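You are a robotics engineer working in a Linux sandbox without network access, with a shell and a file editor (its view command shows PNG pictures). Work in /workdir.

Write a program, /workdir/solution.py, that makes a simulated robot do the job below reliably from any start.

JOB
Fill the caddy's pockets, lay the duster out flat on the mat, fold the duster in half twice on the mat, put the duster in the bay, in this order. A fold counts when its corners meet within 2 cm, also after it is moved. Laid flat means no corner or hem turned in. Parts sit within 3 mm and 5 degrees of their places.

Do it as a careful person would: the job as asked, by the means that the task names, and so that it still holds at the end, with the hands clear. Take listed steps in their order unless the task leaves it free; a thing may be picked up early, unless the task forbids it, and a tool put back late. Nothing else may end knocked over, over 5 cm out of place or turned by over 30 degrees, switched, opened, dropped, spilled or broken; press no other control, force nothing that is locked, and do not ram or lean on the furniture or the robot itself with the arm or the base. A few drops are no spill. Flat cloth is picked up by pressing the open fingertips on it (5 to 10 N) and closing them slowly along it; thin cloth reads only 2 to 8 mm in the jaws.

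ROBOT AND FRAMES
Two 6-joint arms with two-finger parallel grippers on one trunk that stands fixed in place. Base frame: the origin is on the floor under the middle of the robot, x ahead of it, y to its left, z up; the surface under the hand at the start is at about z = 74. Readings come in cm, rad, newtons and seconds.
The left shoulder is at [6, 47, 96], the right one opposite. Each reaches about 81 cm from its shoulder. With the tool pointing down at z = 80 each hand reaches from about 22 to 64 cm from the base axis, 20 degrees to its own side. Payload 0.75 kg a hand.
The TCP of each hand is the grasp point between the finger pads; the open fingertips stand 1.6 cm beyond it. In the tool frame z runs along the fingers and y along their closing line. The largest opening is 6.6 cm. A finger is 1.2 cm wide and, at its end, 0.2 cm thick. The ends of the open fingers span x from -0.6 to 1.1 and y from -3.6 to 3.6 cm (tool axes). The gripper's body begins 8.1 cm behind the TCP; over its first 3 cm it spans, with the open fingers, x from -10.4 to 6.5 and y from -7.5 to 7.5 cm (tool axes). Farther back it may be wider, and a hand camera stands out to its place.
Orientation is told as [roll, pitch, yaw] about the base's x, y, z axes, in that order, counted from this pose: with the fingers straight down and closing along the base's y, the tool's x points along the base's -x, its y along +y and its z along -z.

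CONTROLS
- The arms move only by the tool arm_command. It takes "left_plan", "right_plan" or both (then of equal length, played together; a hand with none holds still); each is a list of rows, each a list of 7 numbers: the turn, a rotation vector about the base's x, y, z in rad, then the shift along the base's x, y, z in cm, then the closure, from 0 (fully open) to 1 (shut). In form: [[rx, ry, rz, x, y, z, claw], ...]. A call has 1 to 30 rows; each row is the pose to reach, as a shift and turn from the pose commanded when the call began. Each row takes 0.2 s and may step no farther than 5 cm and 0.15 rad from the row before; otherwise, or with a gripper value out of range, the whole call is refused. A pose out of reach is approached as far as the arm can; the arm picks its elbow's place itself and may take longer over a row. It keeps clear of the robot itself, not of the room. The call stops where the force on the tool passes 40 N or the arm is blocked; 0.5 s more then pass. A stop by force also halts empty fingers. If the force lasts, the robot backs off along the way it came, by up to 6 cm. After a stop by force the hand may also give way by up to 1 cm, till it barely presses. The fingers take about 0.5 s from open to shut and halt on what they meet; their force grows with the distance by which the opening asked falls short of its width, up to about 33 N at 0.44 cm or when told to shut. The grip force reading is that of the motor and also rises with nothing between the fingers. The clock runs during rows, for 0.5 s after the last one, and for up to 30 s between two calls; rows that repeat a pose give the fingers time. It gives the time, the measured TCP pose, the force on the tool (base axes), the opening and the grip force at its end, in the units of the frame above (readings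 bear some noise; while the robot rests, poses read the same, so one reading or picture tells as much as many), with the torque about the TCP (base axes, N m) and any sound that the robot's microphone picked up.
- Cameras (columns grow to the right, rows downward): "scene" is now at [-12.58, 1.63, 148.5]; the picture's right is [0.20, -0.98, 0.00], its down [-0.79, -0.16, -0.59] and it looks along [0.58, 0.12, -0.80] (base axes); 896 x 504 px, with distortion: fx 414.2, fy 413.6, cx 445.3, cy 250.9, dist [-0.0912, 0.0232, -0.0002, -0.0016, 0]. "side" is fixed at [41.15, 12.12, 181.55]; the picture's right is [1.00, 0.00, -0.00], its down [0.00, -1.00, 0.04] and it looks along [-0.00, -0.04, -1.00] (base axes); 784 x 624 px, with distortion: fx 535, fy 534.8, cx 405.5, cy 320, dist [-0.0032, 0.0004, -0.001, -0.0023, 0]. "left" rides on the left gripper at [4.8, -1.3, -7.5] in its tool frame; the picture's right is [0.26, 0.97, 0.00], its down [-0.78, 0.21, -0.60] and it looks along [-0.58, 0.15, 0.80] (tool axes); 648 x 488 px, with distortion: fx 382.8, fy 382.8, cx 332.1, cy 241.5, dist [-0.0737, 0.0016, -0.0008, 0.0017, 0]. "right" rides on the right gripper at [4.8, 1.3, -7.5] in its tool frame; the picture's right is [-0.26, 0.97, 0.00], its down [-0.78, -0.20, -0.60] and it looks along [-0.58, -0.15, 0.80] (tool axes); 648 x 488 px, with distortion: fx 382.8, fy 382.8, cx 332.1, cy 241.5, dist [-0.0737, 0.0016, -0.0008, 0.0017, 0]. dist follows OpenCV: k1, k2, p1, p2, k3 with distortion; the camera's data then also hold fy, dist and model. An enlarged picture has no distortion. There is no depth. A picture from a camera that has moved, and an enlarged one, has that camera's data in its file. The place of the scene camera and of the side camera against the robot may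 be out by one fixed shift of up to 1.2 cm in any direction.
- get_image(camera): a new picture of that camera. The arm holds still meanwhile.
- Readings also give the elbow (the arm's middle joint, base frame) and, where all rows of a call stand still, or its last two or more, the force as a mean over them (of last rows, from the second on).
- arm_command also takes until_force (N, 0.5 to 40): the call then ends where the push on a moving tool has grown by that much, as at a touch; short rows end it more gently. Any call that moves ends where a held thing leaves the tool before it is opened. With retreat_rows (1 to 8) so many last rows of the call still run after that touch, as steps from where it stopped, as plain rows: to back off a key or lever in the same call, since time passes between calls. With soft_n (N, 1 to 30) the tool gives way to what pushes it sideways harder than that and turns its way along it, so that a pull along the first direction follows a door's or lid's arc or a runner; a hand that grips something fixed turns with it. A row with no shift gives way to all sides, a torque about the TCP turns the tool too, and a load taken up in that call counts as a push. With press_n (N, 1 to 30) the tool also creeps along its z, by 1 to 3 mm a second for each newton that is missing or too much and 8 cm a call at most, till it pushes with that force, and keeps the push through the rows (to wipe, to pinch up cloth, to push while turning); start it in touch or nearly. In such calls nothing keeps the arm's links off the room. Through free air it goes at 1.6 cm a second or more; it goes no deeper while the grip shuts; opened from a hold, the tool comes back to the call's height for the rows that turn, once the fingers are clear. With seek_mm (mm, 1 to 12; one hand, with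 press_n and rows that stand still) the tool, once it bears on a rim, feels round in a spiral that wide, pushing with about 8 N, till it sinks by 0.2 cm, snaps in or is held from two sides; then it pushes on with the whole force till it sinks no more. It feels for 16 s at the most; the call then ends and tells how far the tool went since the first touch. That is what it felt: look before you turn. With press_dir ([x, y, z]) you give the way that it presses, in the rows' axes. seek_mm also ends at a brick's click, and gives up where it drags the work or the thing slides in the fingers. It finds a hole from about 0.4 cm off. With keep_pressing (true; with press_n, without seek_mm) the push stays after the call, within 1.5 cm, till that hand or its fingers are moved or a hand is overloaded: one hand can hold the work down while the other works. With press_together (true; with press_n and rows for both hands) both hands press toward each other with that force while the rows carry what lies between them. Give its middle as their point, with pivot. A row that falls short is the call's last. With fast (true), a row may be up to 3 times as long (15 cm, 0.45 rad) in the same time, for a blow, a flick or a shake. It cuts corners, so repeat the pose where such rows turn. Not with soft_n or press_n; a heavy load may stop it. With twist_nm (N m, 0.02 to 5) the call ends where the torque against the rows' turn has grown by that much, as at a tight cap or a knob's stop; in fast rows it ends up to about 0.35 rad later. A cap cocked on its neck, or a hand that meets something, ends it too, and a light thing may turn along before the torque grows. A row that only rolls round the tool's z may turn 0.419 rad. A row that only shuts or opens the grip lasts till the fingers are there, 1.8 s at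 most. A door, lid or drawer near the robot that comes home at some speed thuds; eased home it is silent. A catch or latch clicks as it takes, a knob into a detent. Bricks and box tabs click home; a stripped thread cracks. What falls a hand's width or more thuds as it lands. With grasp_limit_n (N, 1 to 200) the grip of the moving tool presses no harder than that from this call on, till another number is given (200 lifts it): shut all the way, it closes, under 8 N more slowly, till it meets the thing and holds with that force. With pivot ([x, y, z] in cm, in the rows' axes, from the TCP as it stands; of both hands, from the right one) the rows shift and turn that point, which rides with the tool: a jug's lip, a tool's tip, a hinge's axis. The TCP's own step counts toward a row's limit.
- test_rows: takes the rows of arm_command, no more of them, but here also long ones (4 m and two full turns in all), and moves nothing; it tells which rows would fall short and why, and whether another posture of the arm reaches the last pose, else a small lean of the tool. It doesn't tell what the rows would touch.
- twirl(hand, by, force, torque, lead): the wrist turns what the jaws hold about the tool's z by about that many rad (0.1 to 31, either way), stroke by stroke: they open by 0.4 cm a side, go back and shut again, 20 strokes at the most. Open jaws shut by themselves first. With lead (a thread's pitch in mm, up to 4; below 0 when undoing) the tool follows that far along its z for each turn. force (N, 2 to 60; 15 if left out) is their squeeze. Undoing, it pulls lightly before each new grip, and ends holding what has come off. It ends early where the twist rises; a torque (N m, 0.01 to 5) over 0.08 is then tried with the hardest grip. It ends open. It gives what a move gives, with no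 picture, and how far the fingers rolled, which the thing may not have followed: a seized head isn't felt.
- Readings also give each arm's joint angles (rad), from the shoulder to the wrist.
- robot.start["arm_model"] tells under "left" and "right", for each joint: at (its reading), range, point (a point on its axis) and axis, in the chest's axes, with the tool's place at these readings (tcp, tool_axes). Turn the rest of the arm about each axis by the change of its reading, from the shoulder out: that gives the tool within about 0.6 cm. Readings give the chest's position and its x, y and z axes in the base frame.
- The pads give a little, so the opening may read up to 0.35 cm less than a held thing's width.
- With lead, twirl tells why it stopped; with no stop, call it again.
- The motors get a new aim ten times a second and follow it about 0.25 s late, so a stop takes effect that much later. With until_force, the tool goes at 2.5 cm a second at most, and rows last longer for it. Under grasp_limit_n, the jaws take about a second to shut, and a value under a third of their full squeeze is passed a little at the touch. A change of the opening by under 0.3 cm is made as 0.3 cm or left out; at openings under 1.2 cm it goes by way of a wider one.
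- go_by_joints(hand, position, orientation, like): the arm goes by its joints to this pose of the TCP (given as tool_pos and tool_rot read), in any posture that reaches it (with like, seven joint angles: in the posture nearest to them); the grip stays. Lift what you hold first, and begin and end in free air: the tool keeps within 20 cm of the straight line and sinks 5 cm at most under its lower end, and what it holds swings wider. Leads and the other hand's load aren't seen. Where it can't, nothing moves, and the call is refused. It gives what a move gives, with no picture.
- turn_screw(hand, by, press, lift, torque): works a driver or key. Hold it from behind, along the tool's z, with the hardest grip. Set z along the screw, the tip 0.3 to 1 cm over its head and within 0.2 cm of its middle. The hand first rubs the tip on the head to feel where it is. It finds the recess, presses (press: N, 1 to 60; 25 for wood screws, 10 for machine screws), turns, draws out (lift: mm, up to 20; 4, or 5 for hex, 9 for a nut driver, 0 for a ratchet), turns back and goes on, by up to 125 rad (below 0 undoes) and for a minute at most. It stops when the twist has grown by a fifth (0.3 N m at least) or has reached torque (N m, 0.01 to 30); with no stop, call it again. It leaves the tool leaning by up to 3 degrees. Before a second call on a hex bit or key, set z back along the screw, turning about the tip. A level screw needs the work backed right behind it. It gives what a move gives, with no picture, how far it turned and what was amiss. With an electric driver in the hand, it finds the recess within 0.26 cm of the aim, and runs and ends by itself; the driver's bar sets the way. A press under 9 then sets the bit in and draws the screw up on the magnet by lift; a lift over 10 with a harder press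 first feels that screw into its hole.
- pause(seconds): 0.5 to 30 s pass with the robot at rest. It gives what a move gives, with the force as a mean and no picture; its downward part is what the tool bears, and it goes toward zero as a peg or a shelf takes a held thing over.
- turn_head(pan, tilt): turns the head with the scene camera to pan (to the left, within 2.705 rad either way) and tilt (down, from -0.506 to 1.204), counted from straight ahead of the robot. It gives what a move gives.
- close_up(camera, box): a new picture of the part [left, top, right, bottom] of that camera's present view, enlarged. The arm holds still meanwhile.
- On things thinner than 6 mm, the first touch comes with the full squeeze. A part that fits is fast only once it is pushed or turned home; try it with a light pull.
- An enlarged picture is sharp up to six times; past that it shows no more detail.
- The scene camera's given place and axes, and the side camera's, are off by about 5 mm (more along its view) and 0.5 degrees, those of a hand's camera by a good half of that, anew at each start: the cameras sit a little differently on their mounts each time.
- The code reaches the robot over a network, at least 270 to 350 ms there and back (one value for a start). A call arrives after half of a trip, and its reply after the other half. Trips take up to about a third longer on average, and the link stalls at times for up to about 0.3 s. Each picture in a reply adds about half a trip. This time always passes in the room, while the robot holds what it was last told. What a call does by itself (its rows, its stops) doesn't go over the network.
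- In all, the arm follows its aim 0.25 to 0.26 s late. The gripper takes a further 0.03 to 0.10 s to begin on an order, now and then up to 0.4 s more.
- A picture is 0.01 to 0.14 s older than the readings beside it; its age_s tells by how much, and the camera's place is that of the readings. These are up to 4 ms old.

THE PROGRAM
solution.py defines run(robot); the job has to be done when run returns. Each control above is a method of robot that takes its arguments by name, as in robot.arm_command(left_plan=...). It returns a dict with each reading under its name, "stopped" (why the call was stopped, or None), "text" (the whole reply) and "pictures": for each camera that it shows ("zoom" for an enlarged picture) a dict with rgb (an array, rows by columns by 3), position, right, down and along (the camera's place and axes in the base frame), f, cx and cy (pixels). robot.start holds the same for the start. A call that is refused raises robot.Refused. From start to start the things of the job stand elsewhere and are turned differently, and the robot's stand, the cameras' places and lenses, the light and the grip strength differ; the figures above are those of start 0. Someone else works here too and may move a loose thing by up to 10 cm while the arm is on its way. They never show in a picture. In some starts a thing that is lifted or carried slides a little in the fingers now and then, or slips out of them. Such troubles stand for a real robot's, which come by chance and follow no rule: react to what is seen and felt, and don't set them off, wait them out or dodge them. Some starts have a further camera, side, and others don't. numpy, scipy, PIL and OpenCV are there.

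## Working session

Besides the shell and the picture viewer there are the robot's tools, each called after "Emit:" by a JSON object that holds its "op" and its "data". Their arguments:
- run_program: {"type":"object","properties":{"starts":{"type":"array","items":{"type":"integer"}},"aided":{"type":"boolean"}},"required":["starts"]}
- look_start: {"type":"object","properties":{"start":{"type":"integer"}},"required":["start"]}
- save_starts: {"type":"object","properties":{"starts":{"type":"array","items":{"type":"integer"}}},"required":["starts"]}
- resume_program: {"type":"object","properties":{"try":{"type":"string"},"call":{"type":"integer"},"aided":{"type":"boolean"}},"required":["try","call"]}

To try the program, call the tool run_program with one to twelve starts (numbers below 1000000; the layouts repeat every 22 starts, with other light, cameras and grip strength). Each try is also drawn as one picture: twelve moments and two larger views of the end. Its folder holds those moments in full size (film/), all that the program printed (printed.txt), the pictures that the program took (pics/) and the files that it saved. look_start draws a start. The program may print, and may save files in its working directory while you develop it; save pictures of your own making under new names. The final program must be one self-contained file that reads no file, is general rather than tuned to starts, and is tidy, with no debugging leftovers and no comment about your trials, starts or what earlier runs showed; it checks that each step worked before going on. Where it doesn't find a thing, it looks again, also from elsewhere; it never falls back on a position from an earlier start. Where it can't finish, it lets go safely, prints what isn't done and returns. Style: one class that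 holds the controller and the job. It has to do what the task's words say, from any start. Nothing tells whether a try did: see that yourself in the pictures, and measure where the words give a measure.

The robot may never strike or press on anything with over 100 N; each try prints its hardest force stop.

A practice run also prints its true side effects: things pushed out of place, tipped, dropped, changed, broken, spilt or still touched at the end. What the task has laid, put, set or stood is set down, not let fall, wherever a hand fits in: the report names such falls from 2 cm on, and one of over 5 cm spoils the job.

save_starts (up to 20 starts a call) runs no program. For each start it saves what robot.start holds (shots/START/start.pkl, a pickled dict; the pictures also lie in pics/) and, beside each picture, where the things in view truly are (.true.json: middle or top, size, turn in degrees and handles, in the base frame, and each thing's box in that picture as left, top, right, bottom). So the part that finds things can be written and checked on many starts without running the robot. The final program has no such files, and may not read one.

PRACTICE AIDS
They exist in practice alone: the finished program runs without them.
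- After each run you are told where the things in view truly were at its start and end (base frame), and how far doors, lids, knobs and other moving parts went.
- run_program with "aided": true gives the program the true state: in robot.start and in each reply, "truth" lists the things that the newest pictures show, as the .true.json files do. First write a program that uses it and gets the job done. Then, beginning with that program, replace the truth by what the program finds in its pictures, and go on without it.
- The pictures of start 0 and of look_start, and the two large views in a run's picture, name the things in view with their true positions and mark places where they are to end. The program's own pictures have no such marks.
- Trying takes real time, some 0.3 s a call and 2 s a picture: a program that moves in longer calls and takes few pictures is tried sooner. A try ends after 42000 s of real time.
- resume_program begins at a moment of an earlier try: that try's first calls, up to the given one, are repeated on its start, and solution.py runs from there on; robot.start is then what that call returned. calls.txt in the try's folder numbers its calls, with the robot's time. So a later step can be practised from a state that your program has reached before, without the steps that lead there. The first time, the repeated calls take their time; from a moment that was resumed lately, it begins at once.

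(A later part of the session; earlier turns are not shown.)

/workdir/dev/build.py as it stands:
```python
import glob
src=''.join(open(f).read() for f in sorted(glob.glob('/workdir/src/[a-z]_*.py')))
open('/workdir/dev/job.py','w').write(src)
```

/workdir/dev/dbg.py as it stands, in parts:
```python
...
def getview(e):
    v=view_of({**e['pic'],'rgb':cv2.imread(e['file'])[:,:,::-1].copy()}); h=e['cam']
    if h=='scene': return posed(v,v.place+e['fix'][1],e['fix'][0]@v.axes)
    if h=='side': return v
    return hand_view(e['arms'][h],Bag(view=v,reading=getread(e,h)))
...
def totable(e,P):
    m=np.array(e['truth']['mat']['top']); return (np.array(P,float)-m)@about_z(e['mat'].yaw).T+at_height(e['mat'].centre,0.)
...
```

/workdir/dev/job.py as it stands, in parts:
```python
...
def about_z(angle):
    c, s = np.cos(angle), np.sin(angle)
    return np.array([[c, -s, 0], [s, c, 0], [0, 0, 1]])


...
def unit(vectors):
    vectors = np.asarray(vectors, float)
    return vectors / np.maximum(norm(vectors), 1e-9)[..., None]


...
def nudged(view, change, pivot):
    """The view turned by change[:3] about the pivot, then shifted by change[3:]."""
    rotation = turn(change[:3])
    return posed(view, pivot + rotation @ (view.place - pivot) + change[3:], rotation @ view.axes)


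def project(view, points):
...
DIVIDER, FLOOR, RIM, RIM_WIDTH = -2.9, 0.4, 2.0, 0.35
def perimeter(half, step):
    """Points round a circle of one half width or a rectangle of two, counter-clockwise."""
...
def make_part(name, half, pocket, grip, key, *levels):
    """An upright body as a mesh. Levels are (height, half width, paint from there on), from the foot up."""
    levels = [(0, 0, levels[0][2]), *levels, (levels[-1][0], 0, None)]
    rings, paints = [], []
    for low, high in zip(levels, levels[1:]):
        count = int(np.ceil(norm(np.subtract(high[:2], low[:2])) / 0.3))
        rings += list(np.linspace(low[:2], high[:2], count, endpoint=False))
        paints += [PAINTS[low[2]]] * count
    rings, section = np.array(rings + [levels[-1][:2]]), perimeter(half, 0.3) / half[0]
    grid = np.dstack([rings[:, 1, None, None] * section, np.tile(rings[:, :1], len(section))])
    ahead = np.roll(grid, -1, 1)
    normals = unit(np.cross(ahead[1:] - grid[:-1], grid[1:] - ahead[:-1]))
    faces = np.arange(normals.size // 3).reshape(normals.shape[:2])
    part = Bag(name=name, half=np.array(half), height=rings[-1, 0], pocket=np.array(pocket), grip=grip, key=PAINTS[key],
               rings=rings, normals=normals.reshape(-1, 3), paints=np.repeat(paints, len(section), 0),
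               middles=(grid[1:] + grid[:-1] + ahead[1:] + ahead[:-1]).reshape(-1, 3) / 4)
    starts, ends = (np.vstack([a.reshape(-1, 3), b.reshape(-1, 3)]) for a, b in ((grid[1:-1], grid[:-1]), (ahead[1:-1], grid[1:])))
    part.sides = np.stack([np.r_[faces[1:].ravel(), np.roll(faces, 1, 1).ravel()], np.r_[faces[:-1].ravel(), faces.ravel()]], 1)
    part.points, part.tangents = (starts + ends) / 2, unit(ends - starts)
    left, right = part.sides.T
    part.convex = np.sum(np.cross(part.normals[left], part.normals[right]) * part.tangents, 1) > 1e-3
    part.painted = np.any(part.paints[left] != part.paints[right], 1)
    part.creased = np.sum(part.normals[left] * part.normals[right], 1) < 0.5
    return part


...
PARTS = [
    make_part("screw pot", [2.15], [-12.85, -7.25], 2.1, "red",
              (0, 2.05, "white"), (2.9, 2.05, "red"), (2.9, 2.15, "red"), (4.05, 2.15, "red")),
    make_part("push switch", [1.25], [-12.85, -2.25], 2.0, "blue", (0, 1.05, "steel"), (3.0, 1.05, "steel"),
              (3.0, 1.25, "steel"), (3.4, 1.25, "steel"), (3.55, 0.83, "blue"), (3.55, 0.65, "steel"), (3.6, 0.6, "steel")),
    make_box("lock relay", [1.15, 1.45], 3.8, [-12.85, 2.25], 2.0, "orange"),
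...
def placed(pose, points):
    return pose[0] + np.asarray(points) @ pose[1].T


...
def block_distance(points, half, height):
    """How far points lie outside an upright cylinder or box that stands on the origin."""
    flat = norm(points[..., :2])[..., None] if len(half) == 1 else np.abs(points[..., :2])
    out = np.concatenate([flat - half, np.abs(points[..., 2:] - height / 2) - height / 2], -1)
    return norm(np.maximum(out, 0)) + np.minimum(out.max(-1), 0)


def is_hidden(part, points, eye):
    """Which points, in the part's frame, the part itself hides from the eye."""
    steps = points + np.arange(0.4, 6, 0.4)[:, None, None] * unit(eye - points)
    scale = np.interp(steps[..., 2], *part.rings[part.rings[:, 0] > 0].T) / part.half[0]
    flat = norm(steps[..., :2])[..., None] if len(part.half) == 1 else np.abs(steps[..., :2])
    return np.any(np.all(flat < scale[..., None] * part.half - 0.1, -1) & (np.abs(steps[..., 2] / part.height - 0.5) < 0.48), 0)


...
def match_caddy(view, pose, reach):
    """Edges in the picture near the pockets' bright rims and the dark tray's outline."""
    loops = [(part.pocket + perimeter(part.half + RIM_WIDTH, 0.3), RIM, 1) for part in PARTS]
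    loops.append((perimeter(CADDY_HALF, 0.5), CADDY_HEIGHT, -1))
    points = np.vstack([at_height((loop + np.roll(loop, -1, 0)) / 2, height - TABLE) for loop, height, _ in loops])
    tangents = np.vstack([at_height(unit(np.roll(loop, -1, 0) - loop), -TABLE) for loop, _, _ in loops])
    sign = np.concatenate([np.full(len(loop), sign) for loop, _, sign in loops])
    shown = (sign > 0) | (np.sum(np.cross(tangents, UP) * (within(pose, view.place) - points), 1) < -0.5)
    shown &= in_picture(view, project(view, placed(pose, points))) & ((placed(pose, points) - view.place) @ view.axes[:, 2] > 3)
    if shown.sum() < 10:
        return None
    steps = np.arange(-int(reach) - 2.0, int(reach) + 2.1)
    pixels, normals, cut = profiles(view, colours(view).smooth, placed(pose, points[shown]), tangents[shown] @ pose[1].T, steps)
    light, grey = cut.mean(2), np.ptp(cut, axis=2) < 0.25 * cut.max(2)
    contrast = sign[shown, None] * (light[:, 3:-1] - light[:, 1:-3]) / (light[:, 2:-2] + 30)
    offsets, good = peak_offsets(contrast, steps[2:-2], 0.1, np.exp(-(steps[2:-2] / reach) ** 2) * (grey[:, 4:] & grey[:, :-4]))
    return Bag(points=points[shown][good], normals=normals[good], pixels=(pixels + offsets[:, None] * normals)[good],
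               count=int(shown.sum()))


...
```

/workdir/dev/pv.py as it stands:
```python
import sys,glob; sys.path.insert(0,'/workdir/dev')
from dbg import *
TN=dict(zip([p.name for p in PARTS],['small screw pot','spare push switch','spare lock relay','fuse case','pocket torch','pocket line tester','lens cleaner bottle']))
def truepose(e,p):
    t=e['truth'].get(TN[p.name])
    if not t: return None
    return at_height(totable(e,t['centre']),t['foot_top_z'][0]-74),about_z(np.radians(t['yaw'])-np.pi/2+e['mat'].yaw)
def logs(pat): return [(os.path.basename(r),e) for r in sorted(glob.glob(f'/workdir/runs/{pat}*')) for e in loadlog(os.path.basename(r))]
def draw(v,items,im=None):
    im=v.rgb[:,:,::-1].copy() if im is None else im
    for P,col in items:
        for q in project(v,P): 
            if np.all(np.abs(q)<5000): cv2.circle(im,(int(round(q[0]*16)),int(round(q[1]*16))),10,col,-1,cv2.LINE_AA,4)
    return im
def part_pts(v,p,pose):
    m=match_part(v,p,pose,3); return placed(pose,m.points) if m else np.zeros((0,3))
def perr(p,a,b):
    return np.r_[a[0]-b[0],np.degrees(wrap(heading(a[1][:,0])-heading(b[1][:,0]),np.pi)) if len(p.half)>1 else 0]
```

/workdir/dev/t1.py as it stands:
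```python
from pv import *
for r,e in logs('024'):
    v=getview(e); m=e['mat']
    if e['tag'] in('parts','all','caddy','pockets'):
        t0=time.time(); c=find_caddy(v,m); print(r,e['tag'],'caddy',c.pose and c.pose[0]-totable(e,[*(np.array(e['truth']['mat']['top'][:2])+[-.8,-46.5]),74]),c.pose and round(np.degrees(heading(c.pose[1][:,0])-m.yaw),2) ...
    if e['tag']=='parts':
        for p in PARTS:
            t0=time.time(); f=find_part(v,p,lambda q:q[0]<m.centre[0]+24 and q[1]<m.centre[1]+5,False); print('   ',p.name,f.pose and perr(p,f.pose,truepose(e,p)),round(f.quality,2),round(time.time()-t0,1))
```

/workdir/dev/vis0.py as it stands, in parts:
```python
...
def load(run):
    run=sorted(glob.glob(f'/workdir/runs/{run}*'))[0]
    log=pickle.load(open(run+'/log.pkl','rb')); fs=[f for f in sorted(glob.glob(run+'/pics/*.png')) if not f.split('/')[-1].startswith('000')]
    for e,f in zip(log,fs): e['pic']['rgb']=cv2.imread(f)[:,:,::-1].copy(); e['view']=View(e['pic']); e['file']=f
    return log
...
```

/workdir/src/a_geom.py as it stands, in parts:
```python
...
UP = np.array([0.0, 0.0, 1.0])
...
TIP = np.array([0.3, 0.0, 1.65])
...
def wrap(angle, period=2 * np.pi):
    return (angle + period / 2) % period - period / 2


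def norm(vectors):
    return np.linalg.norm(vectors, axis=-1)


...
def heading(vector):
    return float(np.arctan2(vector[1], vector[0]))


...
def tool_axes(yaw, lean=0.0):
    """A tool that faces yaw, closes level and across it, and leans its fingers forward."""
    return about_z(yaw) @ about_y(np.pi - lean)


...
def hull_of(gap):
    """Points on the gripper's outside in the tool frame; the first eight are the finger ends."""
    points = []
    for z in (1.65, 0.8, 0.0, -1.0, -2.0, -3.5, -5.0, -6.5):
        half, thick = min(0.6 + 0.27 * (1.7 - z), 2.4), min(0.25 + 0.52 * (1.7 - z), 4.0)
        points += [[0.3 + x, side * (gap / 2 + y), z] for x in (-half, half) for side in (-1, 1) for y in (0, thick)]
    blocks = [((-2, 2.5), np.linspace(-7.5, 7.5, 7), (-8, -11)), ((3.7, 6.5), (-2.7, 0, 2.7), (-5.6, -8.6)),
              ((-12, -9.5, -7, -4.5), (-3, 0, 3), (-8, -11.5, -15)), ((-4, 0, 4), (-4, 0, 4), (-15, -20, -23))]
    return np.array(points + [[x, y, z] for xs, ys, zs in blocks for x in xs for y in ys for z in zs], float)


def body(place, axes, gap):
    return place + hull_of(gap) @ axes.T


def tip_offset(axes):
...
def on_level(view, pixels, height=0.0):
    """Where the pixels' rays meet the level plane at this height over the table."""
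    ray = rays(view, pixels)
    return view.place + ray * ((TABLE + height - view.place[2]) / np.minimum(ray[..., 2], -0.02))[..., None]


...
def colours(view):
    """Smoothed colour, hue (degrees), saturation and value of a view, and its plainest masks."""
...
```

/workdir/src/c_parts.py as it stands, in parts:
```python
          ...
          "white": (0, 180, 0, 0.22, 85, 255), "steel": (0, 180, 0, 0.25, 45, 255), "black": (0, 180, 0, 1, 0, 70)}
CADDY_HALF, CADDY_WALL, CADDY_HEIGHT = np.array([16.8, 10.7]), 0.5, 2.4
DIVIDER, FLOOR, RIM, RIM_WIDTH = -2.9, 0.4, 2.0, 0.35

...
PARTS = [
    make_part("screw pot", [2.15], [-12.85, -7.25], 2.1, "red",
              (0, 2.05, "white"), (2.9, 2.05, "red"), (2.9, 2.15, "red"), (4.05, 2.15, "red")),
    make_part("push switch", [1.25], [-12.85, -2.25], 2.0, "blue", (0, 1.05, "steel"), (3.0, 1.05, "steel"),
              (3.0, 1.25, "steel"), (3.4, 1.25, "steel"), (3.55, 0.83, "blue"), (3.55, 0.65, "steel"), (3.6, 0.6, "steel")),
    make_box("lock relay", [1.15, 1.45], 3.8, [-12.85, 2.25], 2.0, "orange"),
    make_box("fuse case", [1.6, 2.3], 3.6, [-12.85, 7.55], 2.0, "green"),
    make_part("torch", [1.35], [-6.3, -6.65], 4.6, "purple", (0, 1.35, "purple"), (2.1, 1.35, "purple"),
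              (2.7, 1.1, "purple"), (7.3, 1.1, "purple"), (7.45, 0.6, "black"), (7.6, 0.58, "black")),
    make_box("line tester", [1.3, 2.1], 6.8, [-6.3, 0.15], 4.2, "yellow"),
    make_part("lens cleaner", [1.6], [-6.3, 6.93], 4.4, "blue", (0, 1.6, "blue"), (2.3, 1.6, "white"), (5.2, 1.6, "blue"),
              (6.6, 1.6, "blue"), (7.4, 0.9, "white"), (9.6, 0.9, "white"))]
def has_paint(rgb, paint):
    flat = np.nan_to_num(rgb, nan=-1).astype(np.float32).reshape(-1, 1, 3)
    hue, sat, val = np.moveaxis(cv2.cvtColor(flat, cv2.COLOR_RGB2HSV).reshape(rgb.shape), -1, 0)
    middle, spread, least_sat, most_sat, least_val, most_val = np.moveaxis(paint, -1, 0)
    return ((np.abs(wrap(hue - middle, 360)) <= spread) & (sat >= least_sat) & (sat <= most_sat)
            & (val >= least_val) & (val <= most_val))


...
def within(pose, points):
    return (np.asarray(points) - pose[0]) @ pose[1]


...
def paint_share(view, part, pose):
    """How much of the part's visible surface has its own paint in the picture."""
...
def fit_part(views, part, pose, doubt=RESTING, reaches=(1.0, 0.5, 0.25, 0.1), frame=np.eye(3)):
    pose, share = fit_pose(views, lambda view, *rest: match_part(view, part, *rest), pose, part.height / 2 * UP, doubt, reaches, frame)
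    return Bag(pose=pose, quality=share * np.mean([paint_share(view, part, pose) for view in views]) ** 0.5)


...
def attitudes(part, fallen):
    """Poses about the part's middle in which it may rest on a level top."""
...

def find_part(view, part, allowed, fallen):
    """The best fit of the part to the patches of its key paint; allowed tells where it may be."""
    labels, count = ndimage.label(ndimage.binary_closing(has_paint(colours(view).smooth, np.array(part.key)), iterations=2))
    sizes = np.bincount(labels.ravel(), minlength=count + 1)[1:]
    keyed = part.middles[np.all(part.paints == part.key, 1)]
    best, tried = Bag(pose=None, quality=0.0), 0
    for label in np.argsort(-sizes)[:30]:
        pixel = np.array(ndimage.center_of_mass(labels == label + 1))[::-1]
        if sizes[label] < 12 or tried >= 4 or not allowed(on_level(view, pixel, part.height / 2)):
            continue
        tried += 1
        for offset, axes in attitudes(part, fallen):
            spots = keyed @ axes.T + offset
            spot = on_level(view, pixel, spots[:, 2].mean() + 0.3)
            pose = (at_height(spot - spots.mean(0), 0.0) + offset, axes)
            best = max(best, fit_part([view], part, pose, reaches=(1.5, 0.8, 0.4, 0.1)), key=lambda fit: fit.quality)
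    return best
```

View /workdir/v/s.png

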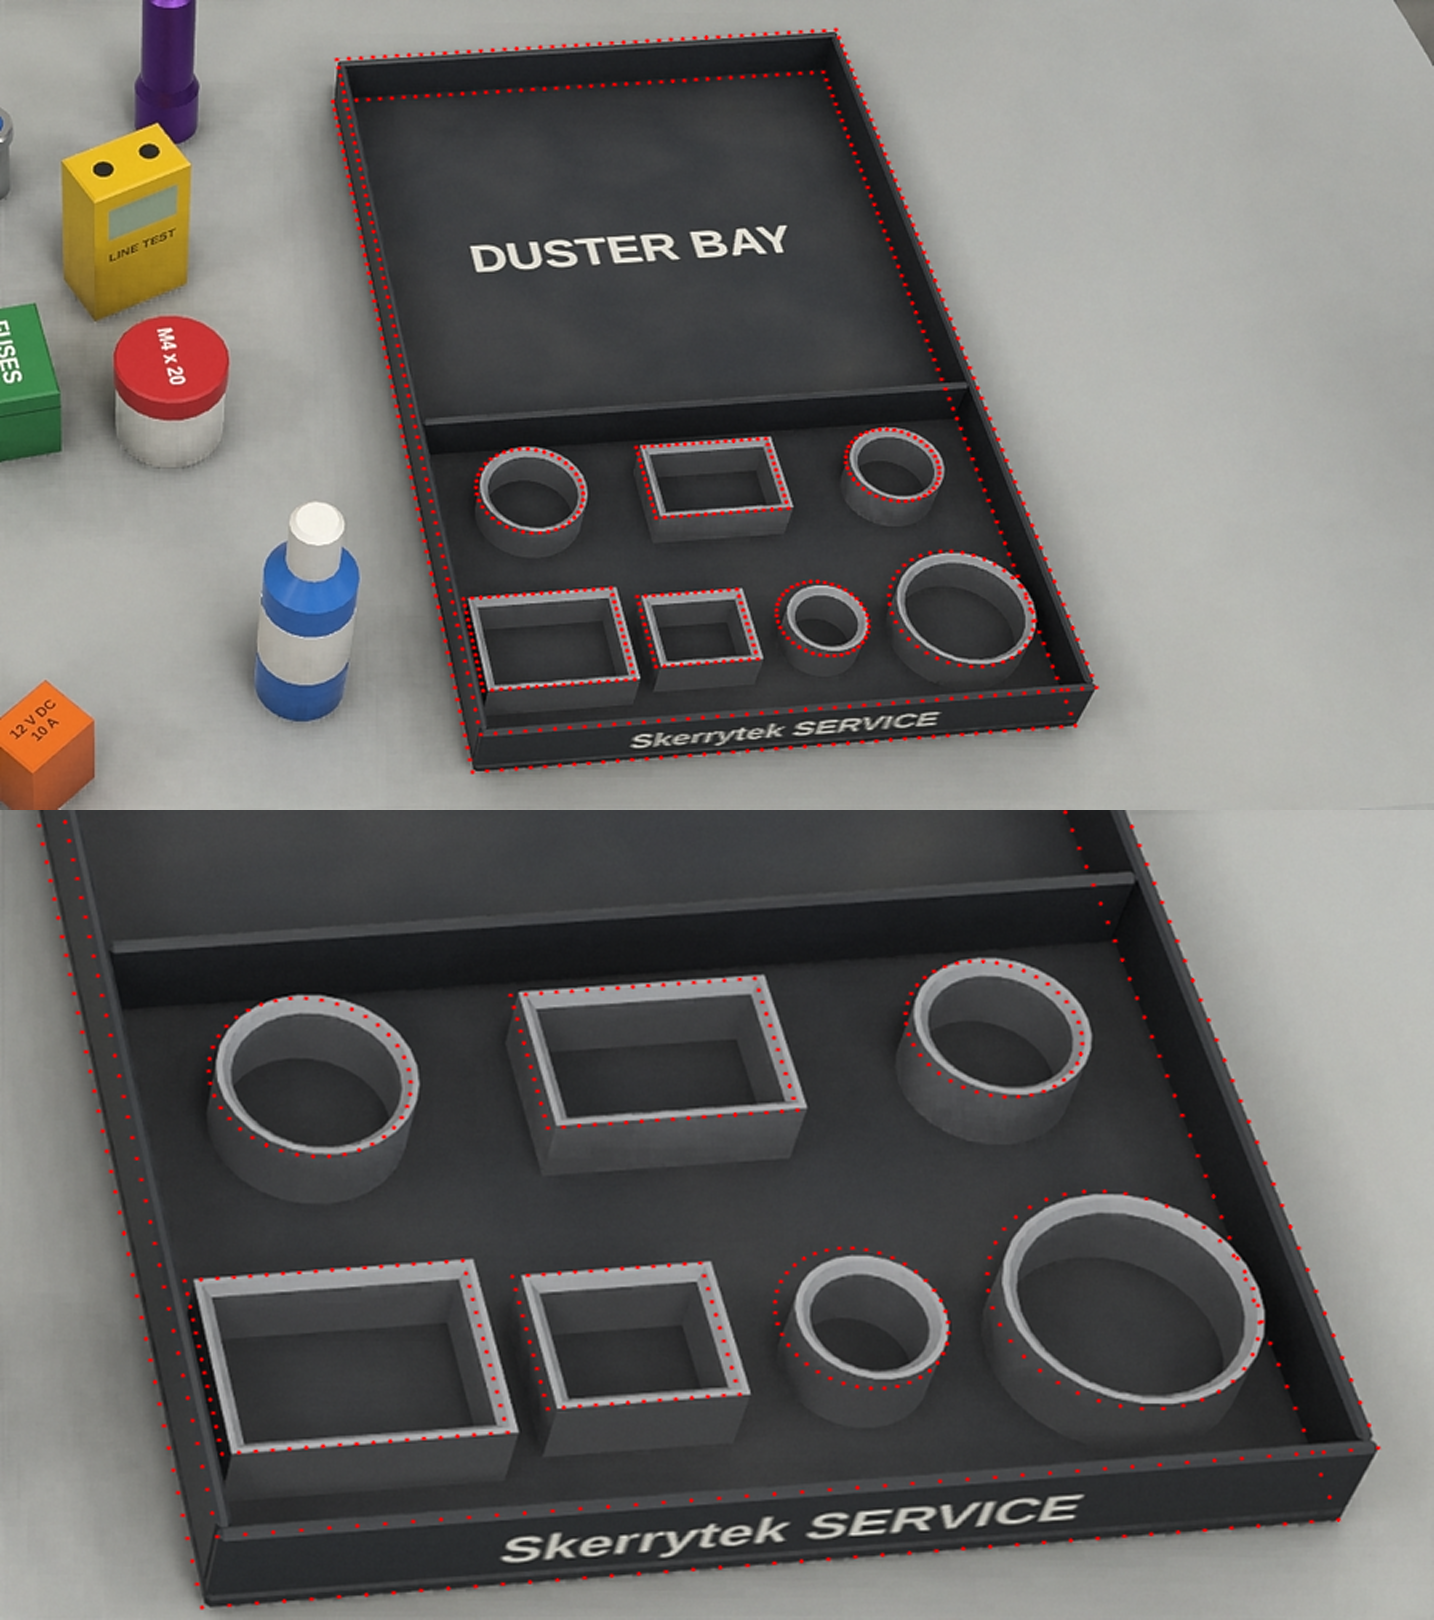

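```bash
cd /workdir; python3 - <<'E'
s=open('src/c_parts.py').read()
s=s.replace("perimeter(part.half + RIM_WIDTH, 0.3)","perimeter(part.foot + RIM_WIDTH, 0.3)")
s=s.replace("part = Bag(name=name, half=np.array(half),","part = Bag(name=name, half=np.array(half), foot=np.array(half) * levels[1][1] / half[0],")
open('src/c_parts.py','w').write(s)
E
python3 dev/build.py; cat > dev/t2.py <<'E'
from pv import *
import job
D=[]
for r,e in logs('024'):
    if e['tag'] in('caddy','pockets','hcaddy'):
        v=getview(e); m=e['mat']; D.append([v,(totable(e,[*(np.array(e['truth']['mat']['top'][:2])+[-.8,-46.5]),74]),about_z(m.yaw)),e['cam'],np.zeros(6)])
g=np.r_[np.array([p.pocket-[0,.15] for p in PARTS]).ravel(),RIM,RIM_WIDTH,16.7,10.6,2.4,0,0]
def setg(g):
    for p,q in zip(PARTS,g[:14].reshape(7,2)): p.pocket=q
    job.RIM,job.RIM_WIDTH=g[14:16]; job.CADDY_HALF=g[16:18]; job.CADDY_HEIGHT=g[18]
for it,reach in enumerate((10,6,4,3,3)):
    setg(g); M=[]
    for d in D:
        v=nudged(d[0],d[3],d[1][0]); m=match_caddy(v,d[1],reach)
        P=m.points; k=np.where(P[:,2]==g[14],cdist(P[:,:2],g[:14].reshape(7,2)).argmin(1),7)
        for i in range(len(P)):
            if k[i]<7: k[i]=np.argmin([abs(block_distance(np.r_[P[i,:2]-p.pocket,.5],p.foot+g[15],1.)) if len(p.foot)==1 else abs((np.abs(P[i,:2]-p.pocket)-p.foot-g[15]).max()) for p in PARTS])
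        out=np.zeros((len(P),2))
        for i in range(len(P)):
            if k[i]<7:
                p=PARTS[k[i]]; q=P[i,:2]-p.pocket
                out[i]=unit(q) if len(p.foot)==1 else np.sign(q)*(np.abs(np.abs(q)-p.foot-g[15])<1e-3)
            else: out[i]=np.sign(P[i,:2])*(np.abs(np.abs(P[i,:2])-g[16:18])<1e-3)
        M.append((m,k,out))
    def res(x):
        dg=x[:21]; R=[]
        for d,(m,k,out),a in zip(D,M,x[21:].reshape(-1,6)):
            P=m.points.copy(); r=k<7
            P[r,:2]+=dg[:14].reshape(7,2)[k[r]]+out[r]*dg[15]; P[r,2]+=dg[14]; P[~r,:2]+=out[~r]*dg[16:18]; P[~r,2]+=dg[18]
            R+=[np.sum((project(nudged(d[0],a,d[1][0]),placed(d[1],P))-m.pixels)*m.normals,1),a/np.repeat([.002,.03] if d[2]=='scene' else [.01,.2],3)]
        return np.concatenate(R+[dg[19:]*100,dg[18:19]*100])
    f=least_squares(res,np.r_[np.zeros(21),np.ravel([d[3] for d in D])],loss='cauchy',f_scale=reach/6,max_nfev=6)
    g=g+f.x[:21]
    for d,a in zip(D,f.x[21:].reshape(-1,6)): d[3]=a
    print(g[:14].reshape(7,2).T,g[14:19],np.median(abs(f.fun)))
for d in D: print(d[2],np.degrees(d[3][:3]),d[3][3:])
E
cd dev; time python3 t2.py
```

```text
[[-12.87 -12.86 -12.85 -12.84  -6.28  -6.27  -6.27]
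 [ -7.4   -2.4    2.1    7.4   -6.81  -0.01   6.78]] [ 2.03  0.39 16.7  10.61  2.4 ] 0.4678885928055564
[[-12.87 -12.86 -12.85 -12.84  -6.28  -6.27  -6.27]
 [ -7.4   -2.4    2.1    7.4   -6.81  -0.01   6.78]] [ 2.03  0.39 16.7  10.62  2.4 ] 0.34752032512203834
[[-12.87 -12.86 -12.85 -12.84  -6.28  -6.27  -6.27]
 [ -7.4   -2.4    2.1    7.4   -6.81  -0.01   6.78]] [ 2.03  0.39 16.76 10.63  2.4 ] 0.22071868966783534
[[-12.87 -12.86 -12.85 -12.84  -6.28  -6.27  -6.27]
 [ -7.4   -2.4    2.1    7.4   -6.81  -0.01   6.78]] [ 2.03  0.39 16.77 10.63  2.41] 0.190191465710305
[[-12.89 -13.06 -12.86 -12.82  -6.3   -6.19  -6.17]
 [ -7.46  -2.49   2.26   7.4   -6.88  -0.01   6.77]] [ 1.89  0.1  16.76 10.62  2.42] 0.19107807458656662
scene [ 0.12 -0.26  0.06] [ 0.05  0.01 -0.  ]
scene [ 0.01  0.07 -0.08] [ 0.02  0.01 -0.03]
right [ 0.09 -0.39 -0.07] [-0.04  0.04 -0.01]
right [-0.45  0.12 -0.04] [-0.07 -0.11 -0.03]
right [-0.14 -0.68  0.09] [ 0.04 -0.08  0.02]
scene [ 0.02 -0.23  0.01] [0.01 0.   0.03]
scene [-0.01  0.05 -0.1 ] [ 0.02 -0.03 -0.05]
right [ 0.35 -0.08 -0.07] [0.   0.03 0.02]
right [-0.33 -0.13 -0.01] [-0.    0.11  0.04]
right [ 0.08 -0.71  0.05] [0.   0.09 0.09]
scene [ 0.07 -0.24  0.03] [ 0.01 -0.    0.01]
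scene [-0.    0.06 -0.1 ] [ 0.02 -0.04 -0.1 ]
right [ 0.16 -0.04 -0.14] [ 0.   -0.03 -0.01]
right [-0.43 -0.33 -0.06] [ 0.09 -0.06  0.09]
right [ 0.08 -0.82  0.02] [0.08 0.01 0.09]
scene [ 0.12 -0.27  0.04] [ 0.04  0.01 -0.  ]
scene [ 0.    0.07 -0.1 ] [ 0.02  0.   -0.05]
right [ 0.33 -0.06 -0.02] [-0.07  0.1   0.  ]
right [-0.44  0.11  0.03] [-0.13 -0.03 -0.03]
right [-0.01 -0.55  0.09] [-0.02 -0.    0.  ]
scene [ 0.1  -0.27  0.06] [ 0.05  0.01 -0.01]
scene [ 0.    0.08 -0.09] [ 0.05 -0.02 -0.1 ]
right [-0.03 -0.07  0.05] [-0.06  0.03 -0.05]
right [-0.58  0.43  0.09] [-0.32 -0.04 -0.1 ]
right [-0.33 -0.59  0.21] [-0.14 -0.17  0.  ]
scene [ 0.03 -0.23  0.03] [ 0.04 -0.    0.01]
scene [-0.05  0.11 -0.13] [ 0.04 -0.05 -0.1 ]
right [ 0.29 -0.04  0.14] [-0.29  0.03 -0.01]
right [-0.54  1.29  0.17] [-0.12 -0.11 -0.3 ]
right [-0.61  0.94 -0.11] [-0.34 -0.18  0.06]
real	0m18.039s
user	0m22.064s
sys	0m0.447s
```

```bash
cd /workdir; python3 - <<'E'
s=open('src/c_parts.py').read()
for a,b in (("[-12.85, -7.25]","[-12.85, -7.4]"),("[-12.85, -2.25]","[-12.85, -2.4]"),("[-12.85, 2.25]","[-12.85, 2.1]"),("[-12.85, 7.55]","[-12.85, 7.4]"),("[-6.3, -6.65]","[-6.3, -6.8]"),("[-6.3, 0.15]","[-6.3, 0.0]"),("[-6.3, 6.93]","[-6.3, 6.8]"),
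 ("np.array([16.8, 10.7]), 0.5, 2.4","np.array([16.77, 10.63]), 0.3, 2.4"),("-2.9, 0.4, 2.0, 0.35","-2.9, 0.4, 2.0, 0.38")):
    assert a in s; s=s.replace(a,b)
s=s[:s.index('def find_part')]+'''def find_part(view, part, mat, fallen):
    """The best fit of the part, standing or fallen, to the patches of its key paint on the bench."""
    labels, count = ndimage.label(ndimage.binary_closing(has_paint(colours(view).smooth, np.array(part.key)), iterations=2))
    sizes = np.bincount(labels.ravel(), minlength=count + 1)[1:]
    keyed = part.middles[np.all(part.paints == part.key, 1), 2]
    best, tried = Bag(pose=None, quality=0.0), 0
    for label in np.argsort(-sizes)[:40]:
        pixel = np.array(ndimage.center_of_mass(labels == label + 1))[::-1]
        spot = on_level(view, pixel, keyed.mean())
        area = sizes[label] * (norm(spot - view.place) / view.focal[0]) ** 2
        if tried >= 6 or not (0.1 < area < 60 and 15 < spot[0] < mat.centre[0] + 28 and abs(spot[1] - mat.centre[1] + 25) < 60):
            continue
        tried += 1
        for offset, axes in attitudes(part, fallen):
            ups = np.arange(keyed.min(), keyed.max() + 0.1, 0.7)[:, None] * axes[:, 2]
            poses = [(on_level(view, pixel, offset[2] + up[2]) - up, axes) for up in ups]
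            pose = max(poses, key=lambda pose: paint_share(view, part, pose))
            best = max(best, fit_part([view], part, pose, reaches=(1.5, 0.8, 0.4, 0.1)), key=lambda fit: fit.quality)
    return best


def spins(part, count=None):
    """Turns about the part's own axis that leave it looking the same."""
    count = count or (24 if len(part.half) == 1 else 2)
    return [(np.zeros(3), about_z(2 * np.pi * k / count)) for k in range(count)]


def grips(part):
    """Poses of the tool in the part's frame, each with the width that it closes on."""
    for yaw, half in zip((np.pi / 2, 0.0), part.half):
        for lean in np.arange(-13, 14) * np.pi / 24:
            axes = tool_axes(yaw, lean)
            yield ((part.grip + 0.75) * UP - axes @ (TIP - 0.75 * UP), axes), 2 * half


def caddy_blocks(pose):
    """The caddy's floor, walls and pockets as blocks (pose, half widths, height)."""
    (deep, wide), thin = CADDY_HALF, CADDY_WALL / 2
    blocks = [([0, 0], CADDY_HALF, FLOOR)] + [(part.pocket, part.foot + RIM_WIDTH, RIM) for part in PARTS]
    blocks += [([x, 0], [thin, wide], CADDY_HEIGHT) for x in (thin - deep, DIVIDER, deep - thin)]
    blocks += [([0, y], [deep, thin], CADDY_HEIGHT) for y in (thin - wide, wide - thin)]
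    return [((placed(pose, [*spot, 0]), pose[1]), np.array(half), height) for spot, half, height in blocks]


def clearance(points, blocks):
    """The least distance of the points from the blocks, counted up to 4."""
    middle, least = points.mean(0), 4.0
    spread = norm(points - middle).max()
    for pose, half, height in blocks:
        if block_distance(within(pose, middle), half, height) < spread + least:
            least = min(least, block_distance(within(pose, points), half, height).min())
    return least


def mismatch(part, pose, wanted):
    """How far the part's foot is from where it is wanted, and by what angle it is turned."""
    tilt = np.arccos(np.clip(pose[1][:, 2] @ wanted[1][:, 2], -1, 1))
    yaw = abs(wrap(heading(wanted[1].T @ pose[1][:, 0]), np.pi)) if len(part.half) > 1 else 0.0
    return float(norm(pose[0] - wanted[0])), float(max(tilt, yaw))
'''
open('src/c_parts.py','w').write(s)
s=open('src/a_geom.py').read()
old=s[s.index('    points = []\n    for z in (1.65'):s.index('def body(')]
new='''    points = []
    for z in (1.65, 0.8, *np.arange(0.0, -7.1, -1.0)):
        half, thick = min(0.6 + 0.27 * (1.7 - z), 2.4), min(0.25 + 0.52 * (1.7 - z), 4.0)
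        points += [[0.3 + x, side * (gap / 2 + y), z] for x in np.linspace(-half, half, 2 if z > 0 else 4)
                   for side in (-1, 1) for y in np.linspace(0, thick, 2 if z > -2 else 3)]
    blocks = [((-2, -0.5, 1, 2.5), np.linspace(-7.5, 7.5, 11), (-8, -11)),
              ((3.7, 5.1, 6.5), np.linspace(-2.7, 2.7, 5), (-5.6, -7.1, -8.6)),
              (np.linspace(-12, -3.5, 7), np.linspace(-3, 3, 5), (-8, -11.5, -15)),
              ((-4, 0, 4), (-4, 0, 4), (-15, -20, -23))]
    return np.array(points + [[x, y, z] for xs, ys, zs in blocks for x in xs for y in ys for z in zs], float)


'''
s=s.replace(old,new); open('src/a_geom.py','w').write(s)
E
python3 dev/build.py; sed -i 's/find_part(v,p,lambda.*,False)/find_part(v,p,m,False)/; s/in(.parts.,.all.,.caddy.,.pockets.)/in("parts","caddy")/' dev/t1.py; cat >> dev/t1.py <<'E'
    if (e['tag'] or '').startswith('hand'):
        p=[p for p in PARTS if TN[p.name] in e['tag']][0]; t0=time.time(); f=find_part(v,p,m,False); g=find_part(v,p,m,True); print('  H ',p.name,f.pose and perr(p,f.pose,truepose(e,p)),round(f.quality,2),round(g.quality,2),round(time.time()-t0,1))
E
cd dev; python3 t1.py; cd ..; python3 - <<'E'
import json,glob,numpy as np
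for s in range(22):
    T={t['name']:t for f in glob.glob(f'/workdir/shots/{s}/pics/*.true.json') for t in json.load(open(f))['things']}
    if 'leaflet' in T and 'mat' in T: l=T['leaflet']; print(s,np.round(np.array(l['centre'][:2])-T['mat']['top'][:2],1),l['yaw'],l['size'],max(round(t['centre'][0]-T['mat']['top'][0],1) for n,t in T.items() if 'tilt' in t and n not in('leaflet',)))
E
```

```text
024_start0 parts caddy [ 0.01  0.01 -0.01] 0.1 0.83 0.1
    screw pot [-0.06 -0.03 -0.    0.  ] 0.58 0.1
    push switch [ 0.02  0.   -0.    0.  ] 0.55 0.1
    lock relay [-0.11 -0.01 -0.   -0.84] 0.85 0.1
    fuse case [-0.13  0.03 -0.    0.17] 0.72 0.2
    torch [ 0.09 -0.04 -0.    0.  ] 0.63 0.0
    line tester [-0.03  0.04 -0.   -0.28] 0.83 0.1
    lens cleaner [-0.09 -0.02 -0.    0.  ] 0.69 0.1
024_start0 caddy caddy [ 0.01 -0.03 -0.01] 0.01 0.87 0.1
  H  screw pot [ 0.01 -0.02 -0.    0.  ] 0.66 0.14 0.3
  H  push switch None 0.0 0.0 0.0
  H  lock relay [-0.04 -0.04 -0.    0.03] 0.55 0.27 0.4
  H  fuse case [-0.08 -0.04 -0.    0.98] 0.53 0.52 0.4
  H  torch [ 0.05 -0.03 -0.    0.  ] 0.74 0.52 0.2
  H  line tester [-0.04 -0.02 -0.01 -0.16] 0.92 0.43 0.4
  H  lens cleaner [-0.08 -0.06 -0.    0.  ] 0.56 0.1 0.5
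024_start10 parts caddy [ 0.    0.04 -0.02] 0.21 0.8 0.1
    screw pot [-0.   -0.05 -0.    0.  ] 0.67 0.1
    push switch [ 0.    0.05 -0.    0.  ] 0.61 0.1
    lock relay [-0.07  0.03 -0.    0.66] 0.71 0.1
    fuse case [-0.05  0.07 -0.   -0.34] 0.56 0.2
    torch [ 0.01 -0.09  0.    0.  ] 0.65 0.1
    line tester [-0.08  0.02 -0.   -0.32] 0.65 0.2
    lens cleaner [ 0.03 -0.02 -0.    0.  ] 0.81 0.1
024_start10 caddy caddy [ 0.02 -0.02 -0.02] 0.07 0.9 0.1
  H  screw pot [-0.04  0.01 -0.    0.  ] 0.62 0.16 0.3
  H  push switch [ 0.   -0.01  0.    0.  ] 0.71 0.21 0.6
  H  lock relay [ 0.22 -0.2  -0.    8.65] 0.21 0.37 0.4
  H  fuse case [ 0.01  0.03 -0.01 -0.08] 0.55 0.54 0.4
  H  torch [-0.   -0.03 -0.    0.  ] 0.62 0.21 0.2
  H  line tester [-0.02 -0.03 -0.01  0.47] 0.89 0.41 0.5
024_start14 parts caddy [ 0.02  0.03 -0.01] 0.17 0.77 0.1
    screw pot [-0.05 -0.05 -0.    0.  ] 0.61 0.1
    push switch [-0.01  0.06 -0.    0.  ] 0.3 0.1
    lock relay [ 0.1  -0.01 -0.   -2.09] 0.78 0.1
    fuse case [-0.01  0.02 -0.    0.05] 0.65 0.2
    torch [ 0.1  -0.04 -0.    0.  ] 0.61 0.0
    line tester [-0.06  0.02 -0.   -0.49] 0.88 0.2
    lens cleaner [-0.05  0.   -0.    0.  ] 0.67 0.1
024_start14 caddy caddy [ 0.04 -0.02 -0.02] 0.05 0.89 0.1
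  H  screw pot [-0.03 -0.06 -0.    0.  ] 0.66 0.1 0.3
  H  push switch [ 0.01 -0.08  0.    0.  ] 0.78 0.2 0.3
  H  fuse case [ 0.44  0.11 -0.    0.61] 0.56 0.42 0.7
  H  torch [ 0.03 -0.05 -0.    0.  ] 0.59 0.12 0.2
  H  line tester [-0.02 -0.04 -0.01 -0.  ] 0.85 0.28 0.5
  H  lens cleaner [-0.01 -0.02 -0.    0.  ] 0.57 0.11 0.4
024_start3 parts caddy [ 0.01  0.01 -0.01] 0.14 0.81 0.1
    screw pot [-0.05  0.01 -0.    0.  ] 0.55 0.1
    push switch [ 0.03  0.04 -0.    0.  ] 0.53 0.1
    lock relay [-0.08  0.03 -0.   -0.01] 0.82 0.1
    fuse case [-0.06 -0.05 -0.   -0.3 ] 0.74 0.2
    torch [ 0.06 -0.04 -0.    0.  ] 0.73 0.0
    line tester [-0.07 -0.03 -0.   -0.49] 0.82 0.2
    lens cleaner [-0.08 -0.05 -0.    0.  ] 0.76 0.1
024_start3 caddy caddy [ 0.03 -0.04 -0.01] 0.03 0.87 0.1
  H  screw pot [-0.03 -0.01 -0.    0.  ] 0.62 0.15 0.3
  H  push switch [0.2  0.17 0.   0.  ] 0.73 0.39 0.3
  H  lock relay [0.54 0.38 0.   0.13] 0.27 0.39 0.3
  H  fuse case [ 0.03 -0.1  -0.01 -0.22] 0.54 0.56 0.7
  H  torch [0.21 0.1  0.   0.  ] 0.58 0.23 0.2
  H  line tester [23.06 56.17 -0.   72.95] 0.51 0.46 0.8
  H  lens cleaner [-0.06  0.01 -0.    0.  ] 0.64 0.2 0.4
024_start7 parts caddy [ 0.01  0.02 -0.01] 0.13 0.74 0.1
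    screw pot [-0.1  -0.02 -0.    0.  ] 0.58 0.1
    push switch [11.28 -0.18  0.    0.  ] 0.25 0.1
    lock relay [-0.12  0.06 -0.    1.58] 0.67 0.1
    fuse case [-0.11 -0.   -0.    0.32] 0.47 0.2
    torch [ 0.08 -0.04 -0.    0.  ] 0.75 0.0
    line tester [-0.06  0.03 -0.   -0.56] 0.91 0.2
    lens cleaner [-0.07  0.03 -0.    0.  ] 0.71 0.1
024_start7 caddy caddy [ 0.02 -0.04 -0.01] 0.03 0.84 0.1
  H  screw pot [ 0.04  0.08 -0.    0.  ] 0.62 0.12 0.4
  H  push switch [0.17 0.11 0.   0.  ] 0.48 0.22 0.3
  H  lock relay [-0.05  0.06 -0.   -1.31] 0.43 0.28 0.3
  H  fuse case [ 0.03  0.09 -0.    0.49] 0.46 0.34 0.5
  H  torch [ 0.1   0.06 -0.    0.  ] 0.54 0.13 0.2
  H  line tester [ 0.05  0.06 -0.   -0.23] 0.61 0.45 0.5
  H  lens cleaner [-0.06  0.04 -0.    0.  ] 0.62 0.17 0.5
024_start9 parts caddy [-0.01  0.02 -0.01] 0.17 0.74 0.1
    screw pot [0.   0.02 0.   0.  ] 0.56 0.1
    push switch [-0.03 -0.02 -0.    0.  ] 0.4 0.1
    lock relay [-0.06  0.05 -0.    0.81] 0.81 0.1
    fuse case [-0.12  0.   -0.   -1.24] 0.54 0.2
    torch [ 0.07 -0.06 -0.    0.  ] 0.79 0.1
    line tester [-0.12 -0.03 -0.   -0.86] 0.75 0.2
    lens cleaner [-0.05 -0.04 -0.    0.  ] 0.6 0.1
024_start9 caddy caddy [ 0.01 -0.03 -0.02] 0.05 0.88 0.1
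  H  screw pot [0.33 0.24 0.   0.  ] 0.61 0.15 0.3
  H  push switch [0.16 0.17 0.   0.  ] 0.73 0.36 0.5
  H  lock relay [0.13 0.15 0.   0.08] 0.6 0.37 0.3
  H  fuse case [ 0.14  0.15  0.   -0.38] 0.51 0.41 0.4
  H  torch [ 0.19  0.06 -0.    0.  ] 0.58 0.14 0.2
  H  line tester [-0.03 -0.05 -0.01 -0.72] 0.49 0.26 0.4
9 [ 34.7 -29.7] -87.0 [42.0, 19.3, 26.5] 16.9
14 [ 32.3 -25. ] -97.0 [42.0, 19.3, 26.5] 17.2
15 [ 35.5 -29.6] -89.0 [42.0, 19.3, 26.5] 11.8
19 [ 33.5 -18.1] -88.0 [42.0, 19.3, 26.5] 18.5
```

```bash
cd /workdir; cat >> dev/pv.py <<'E'
def crop(v,p,pose,n=330,r=None):
    c=placed(pose,p.height/2*UP); q=project(v,c); s=v.focal[0]/norm(c-v.place); k=n/((r or (p.height+4))*s)
    M=np.array([[k,0,n/2-k*q[0]],[0,k,n/2-k*q[1]]]); im=cv2.warpAffine(v.rgb[:,:,::-1].copy(),M,(n,n),flags=cv2.INTER_CUBIC)
    eye=within(pose,v.place); facing=np.sum(p.normals*unit(eye-p.middles),1)[p.sides]; front=facing>0
    shown=np.where(front.all(1),(p.painted|p.creased)&(facing.min(1)>.15),front.any(1)&p.convex); shown[shown]=~is_hidden(p,p.points[shown],eye)
    for q in project(v,placed(pose,p.points[shown])): cv2.circle(im,tuple(int(a) for a in (M@[*q,1])*16),12,(255,255,0),-1,cv2.LINE_AA,4)
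    return im
def grid(ims,cols):
    ims=ims+[np.zeros_like(ims[0])]*(-len(ims)%cols); cv2.imwrite('/workdir/v/s.png',np.vstack([np.hstack(ims[i:i+cols]) for i in range(0,len(ims),cols)]))
E
cat > dev/t2.py <<'E'
from pv import *
ims=[]
want={'024_start0':['hand spare push','hand fuse','zoom fuse','zoom pocket torch','zoom small','zoom spare push','zoom lens','hand small','hand pocket torch'],'024_start10':['hand spare lock','hand spare push'],'024_start3':['hand spare lock','hand pocket line'],'024_start7':['zoom spare push','parts']}
for r,e in logs('024'):
    if any((e['tag'] or '').startswith(w) for w in want.get(r,[])):
        v=getview(e); p=([p for p in PARTS if TN[p.name] in e['tag']] or [PARTS[1]])[0]; f=fit_part([v],p,truepose(e,p)); im=crop(v,p,f.pose); cv2.putText(im,f'{f.quality:.2f}',(5,20),0,.6,(0,0,255),2); ims.append(im)
grid(ims,5)
E
cd dev; python3 t2.py
```

```text
(no output)
```

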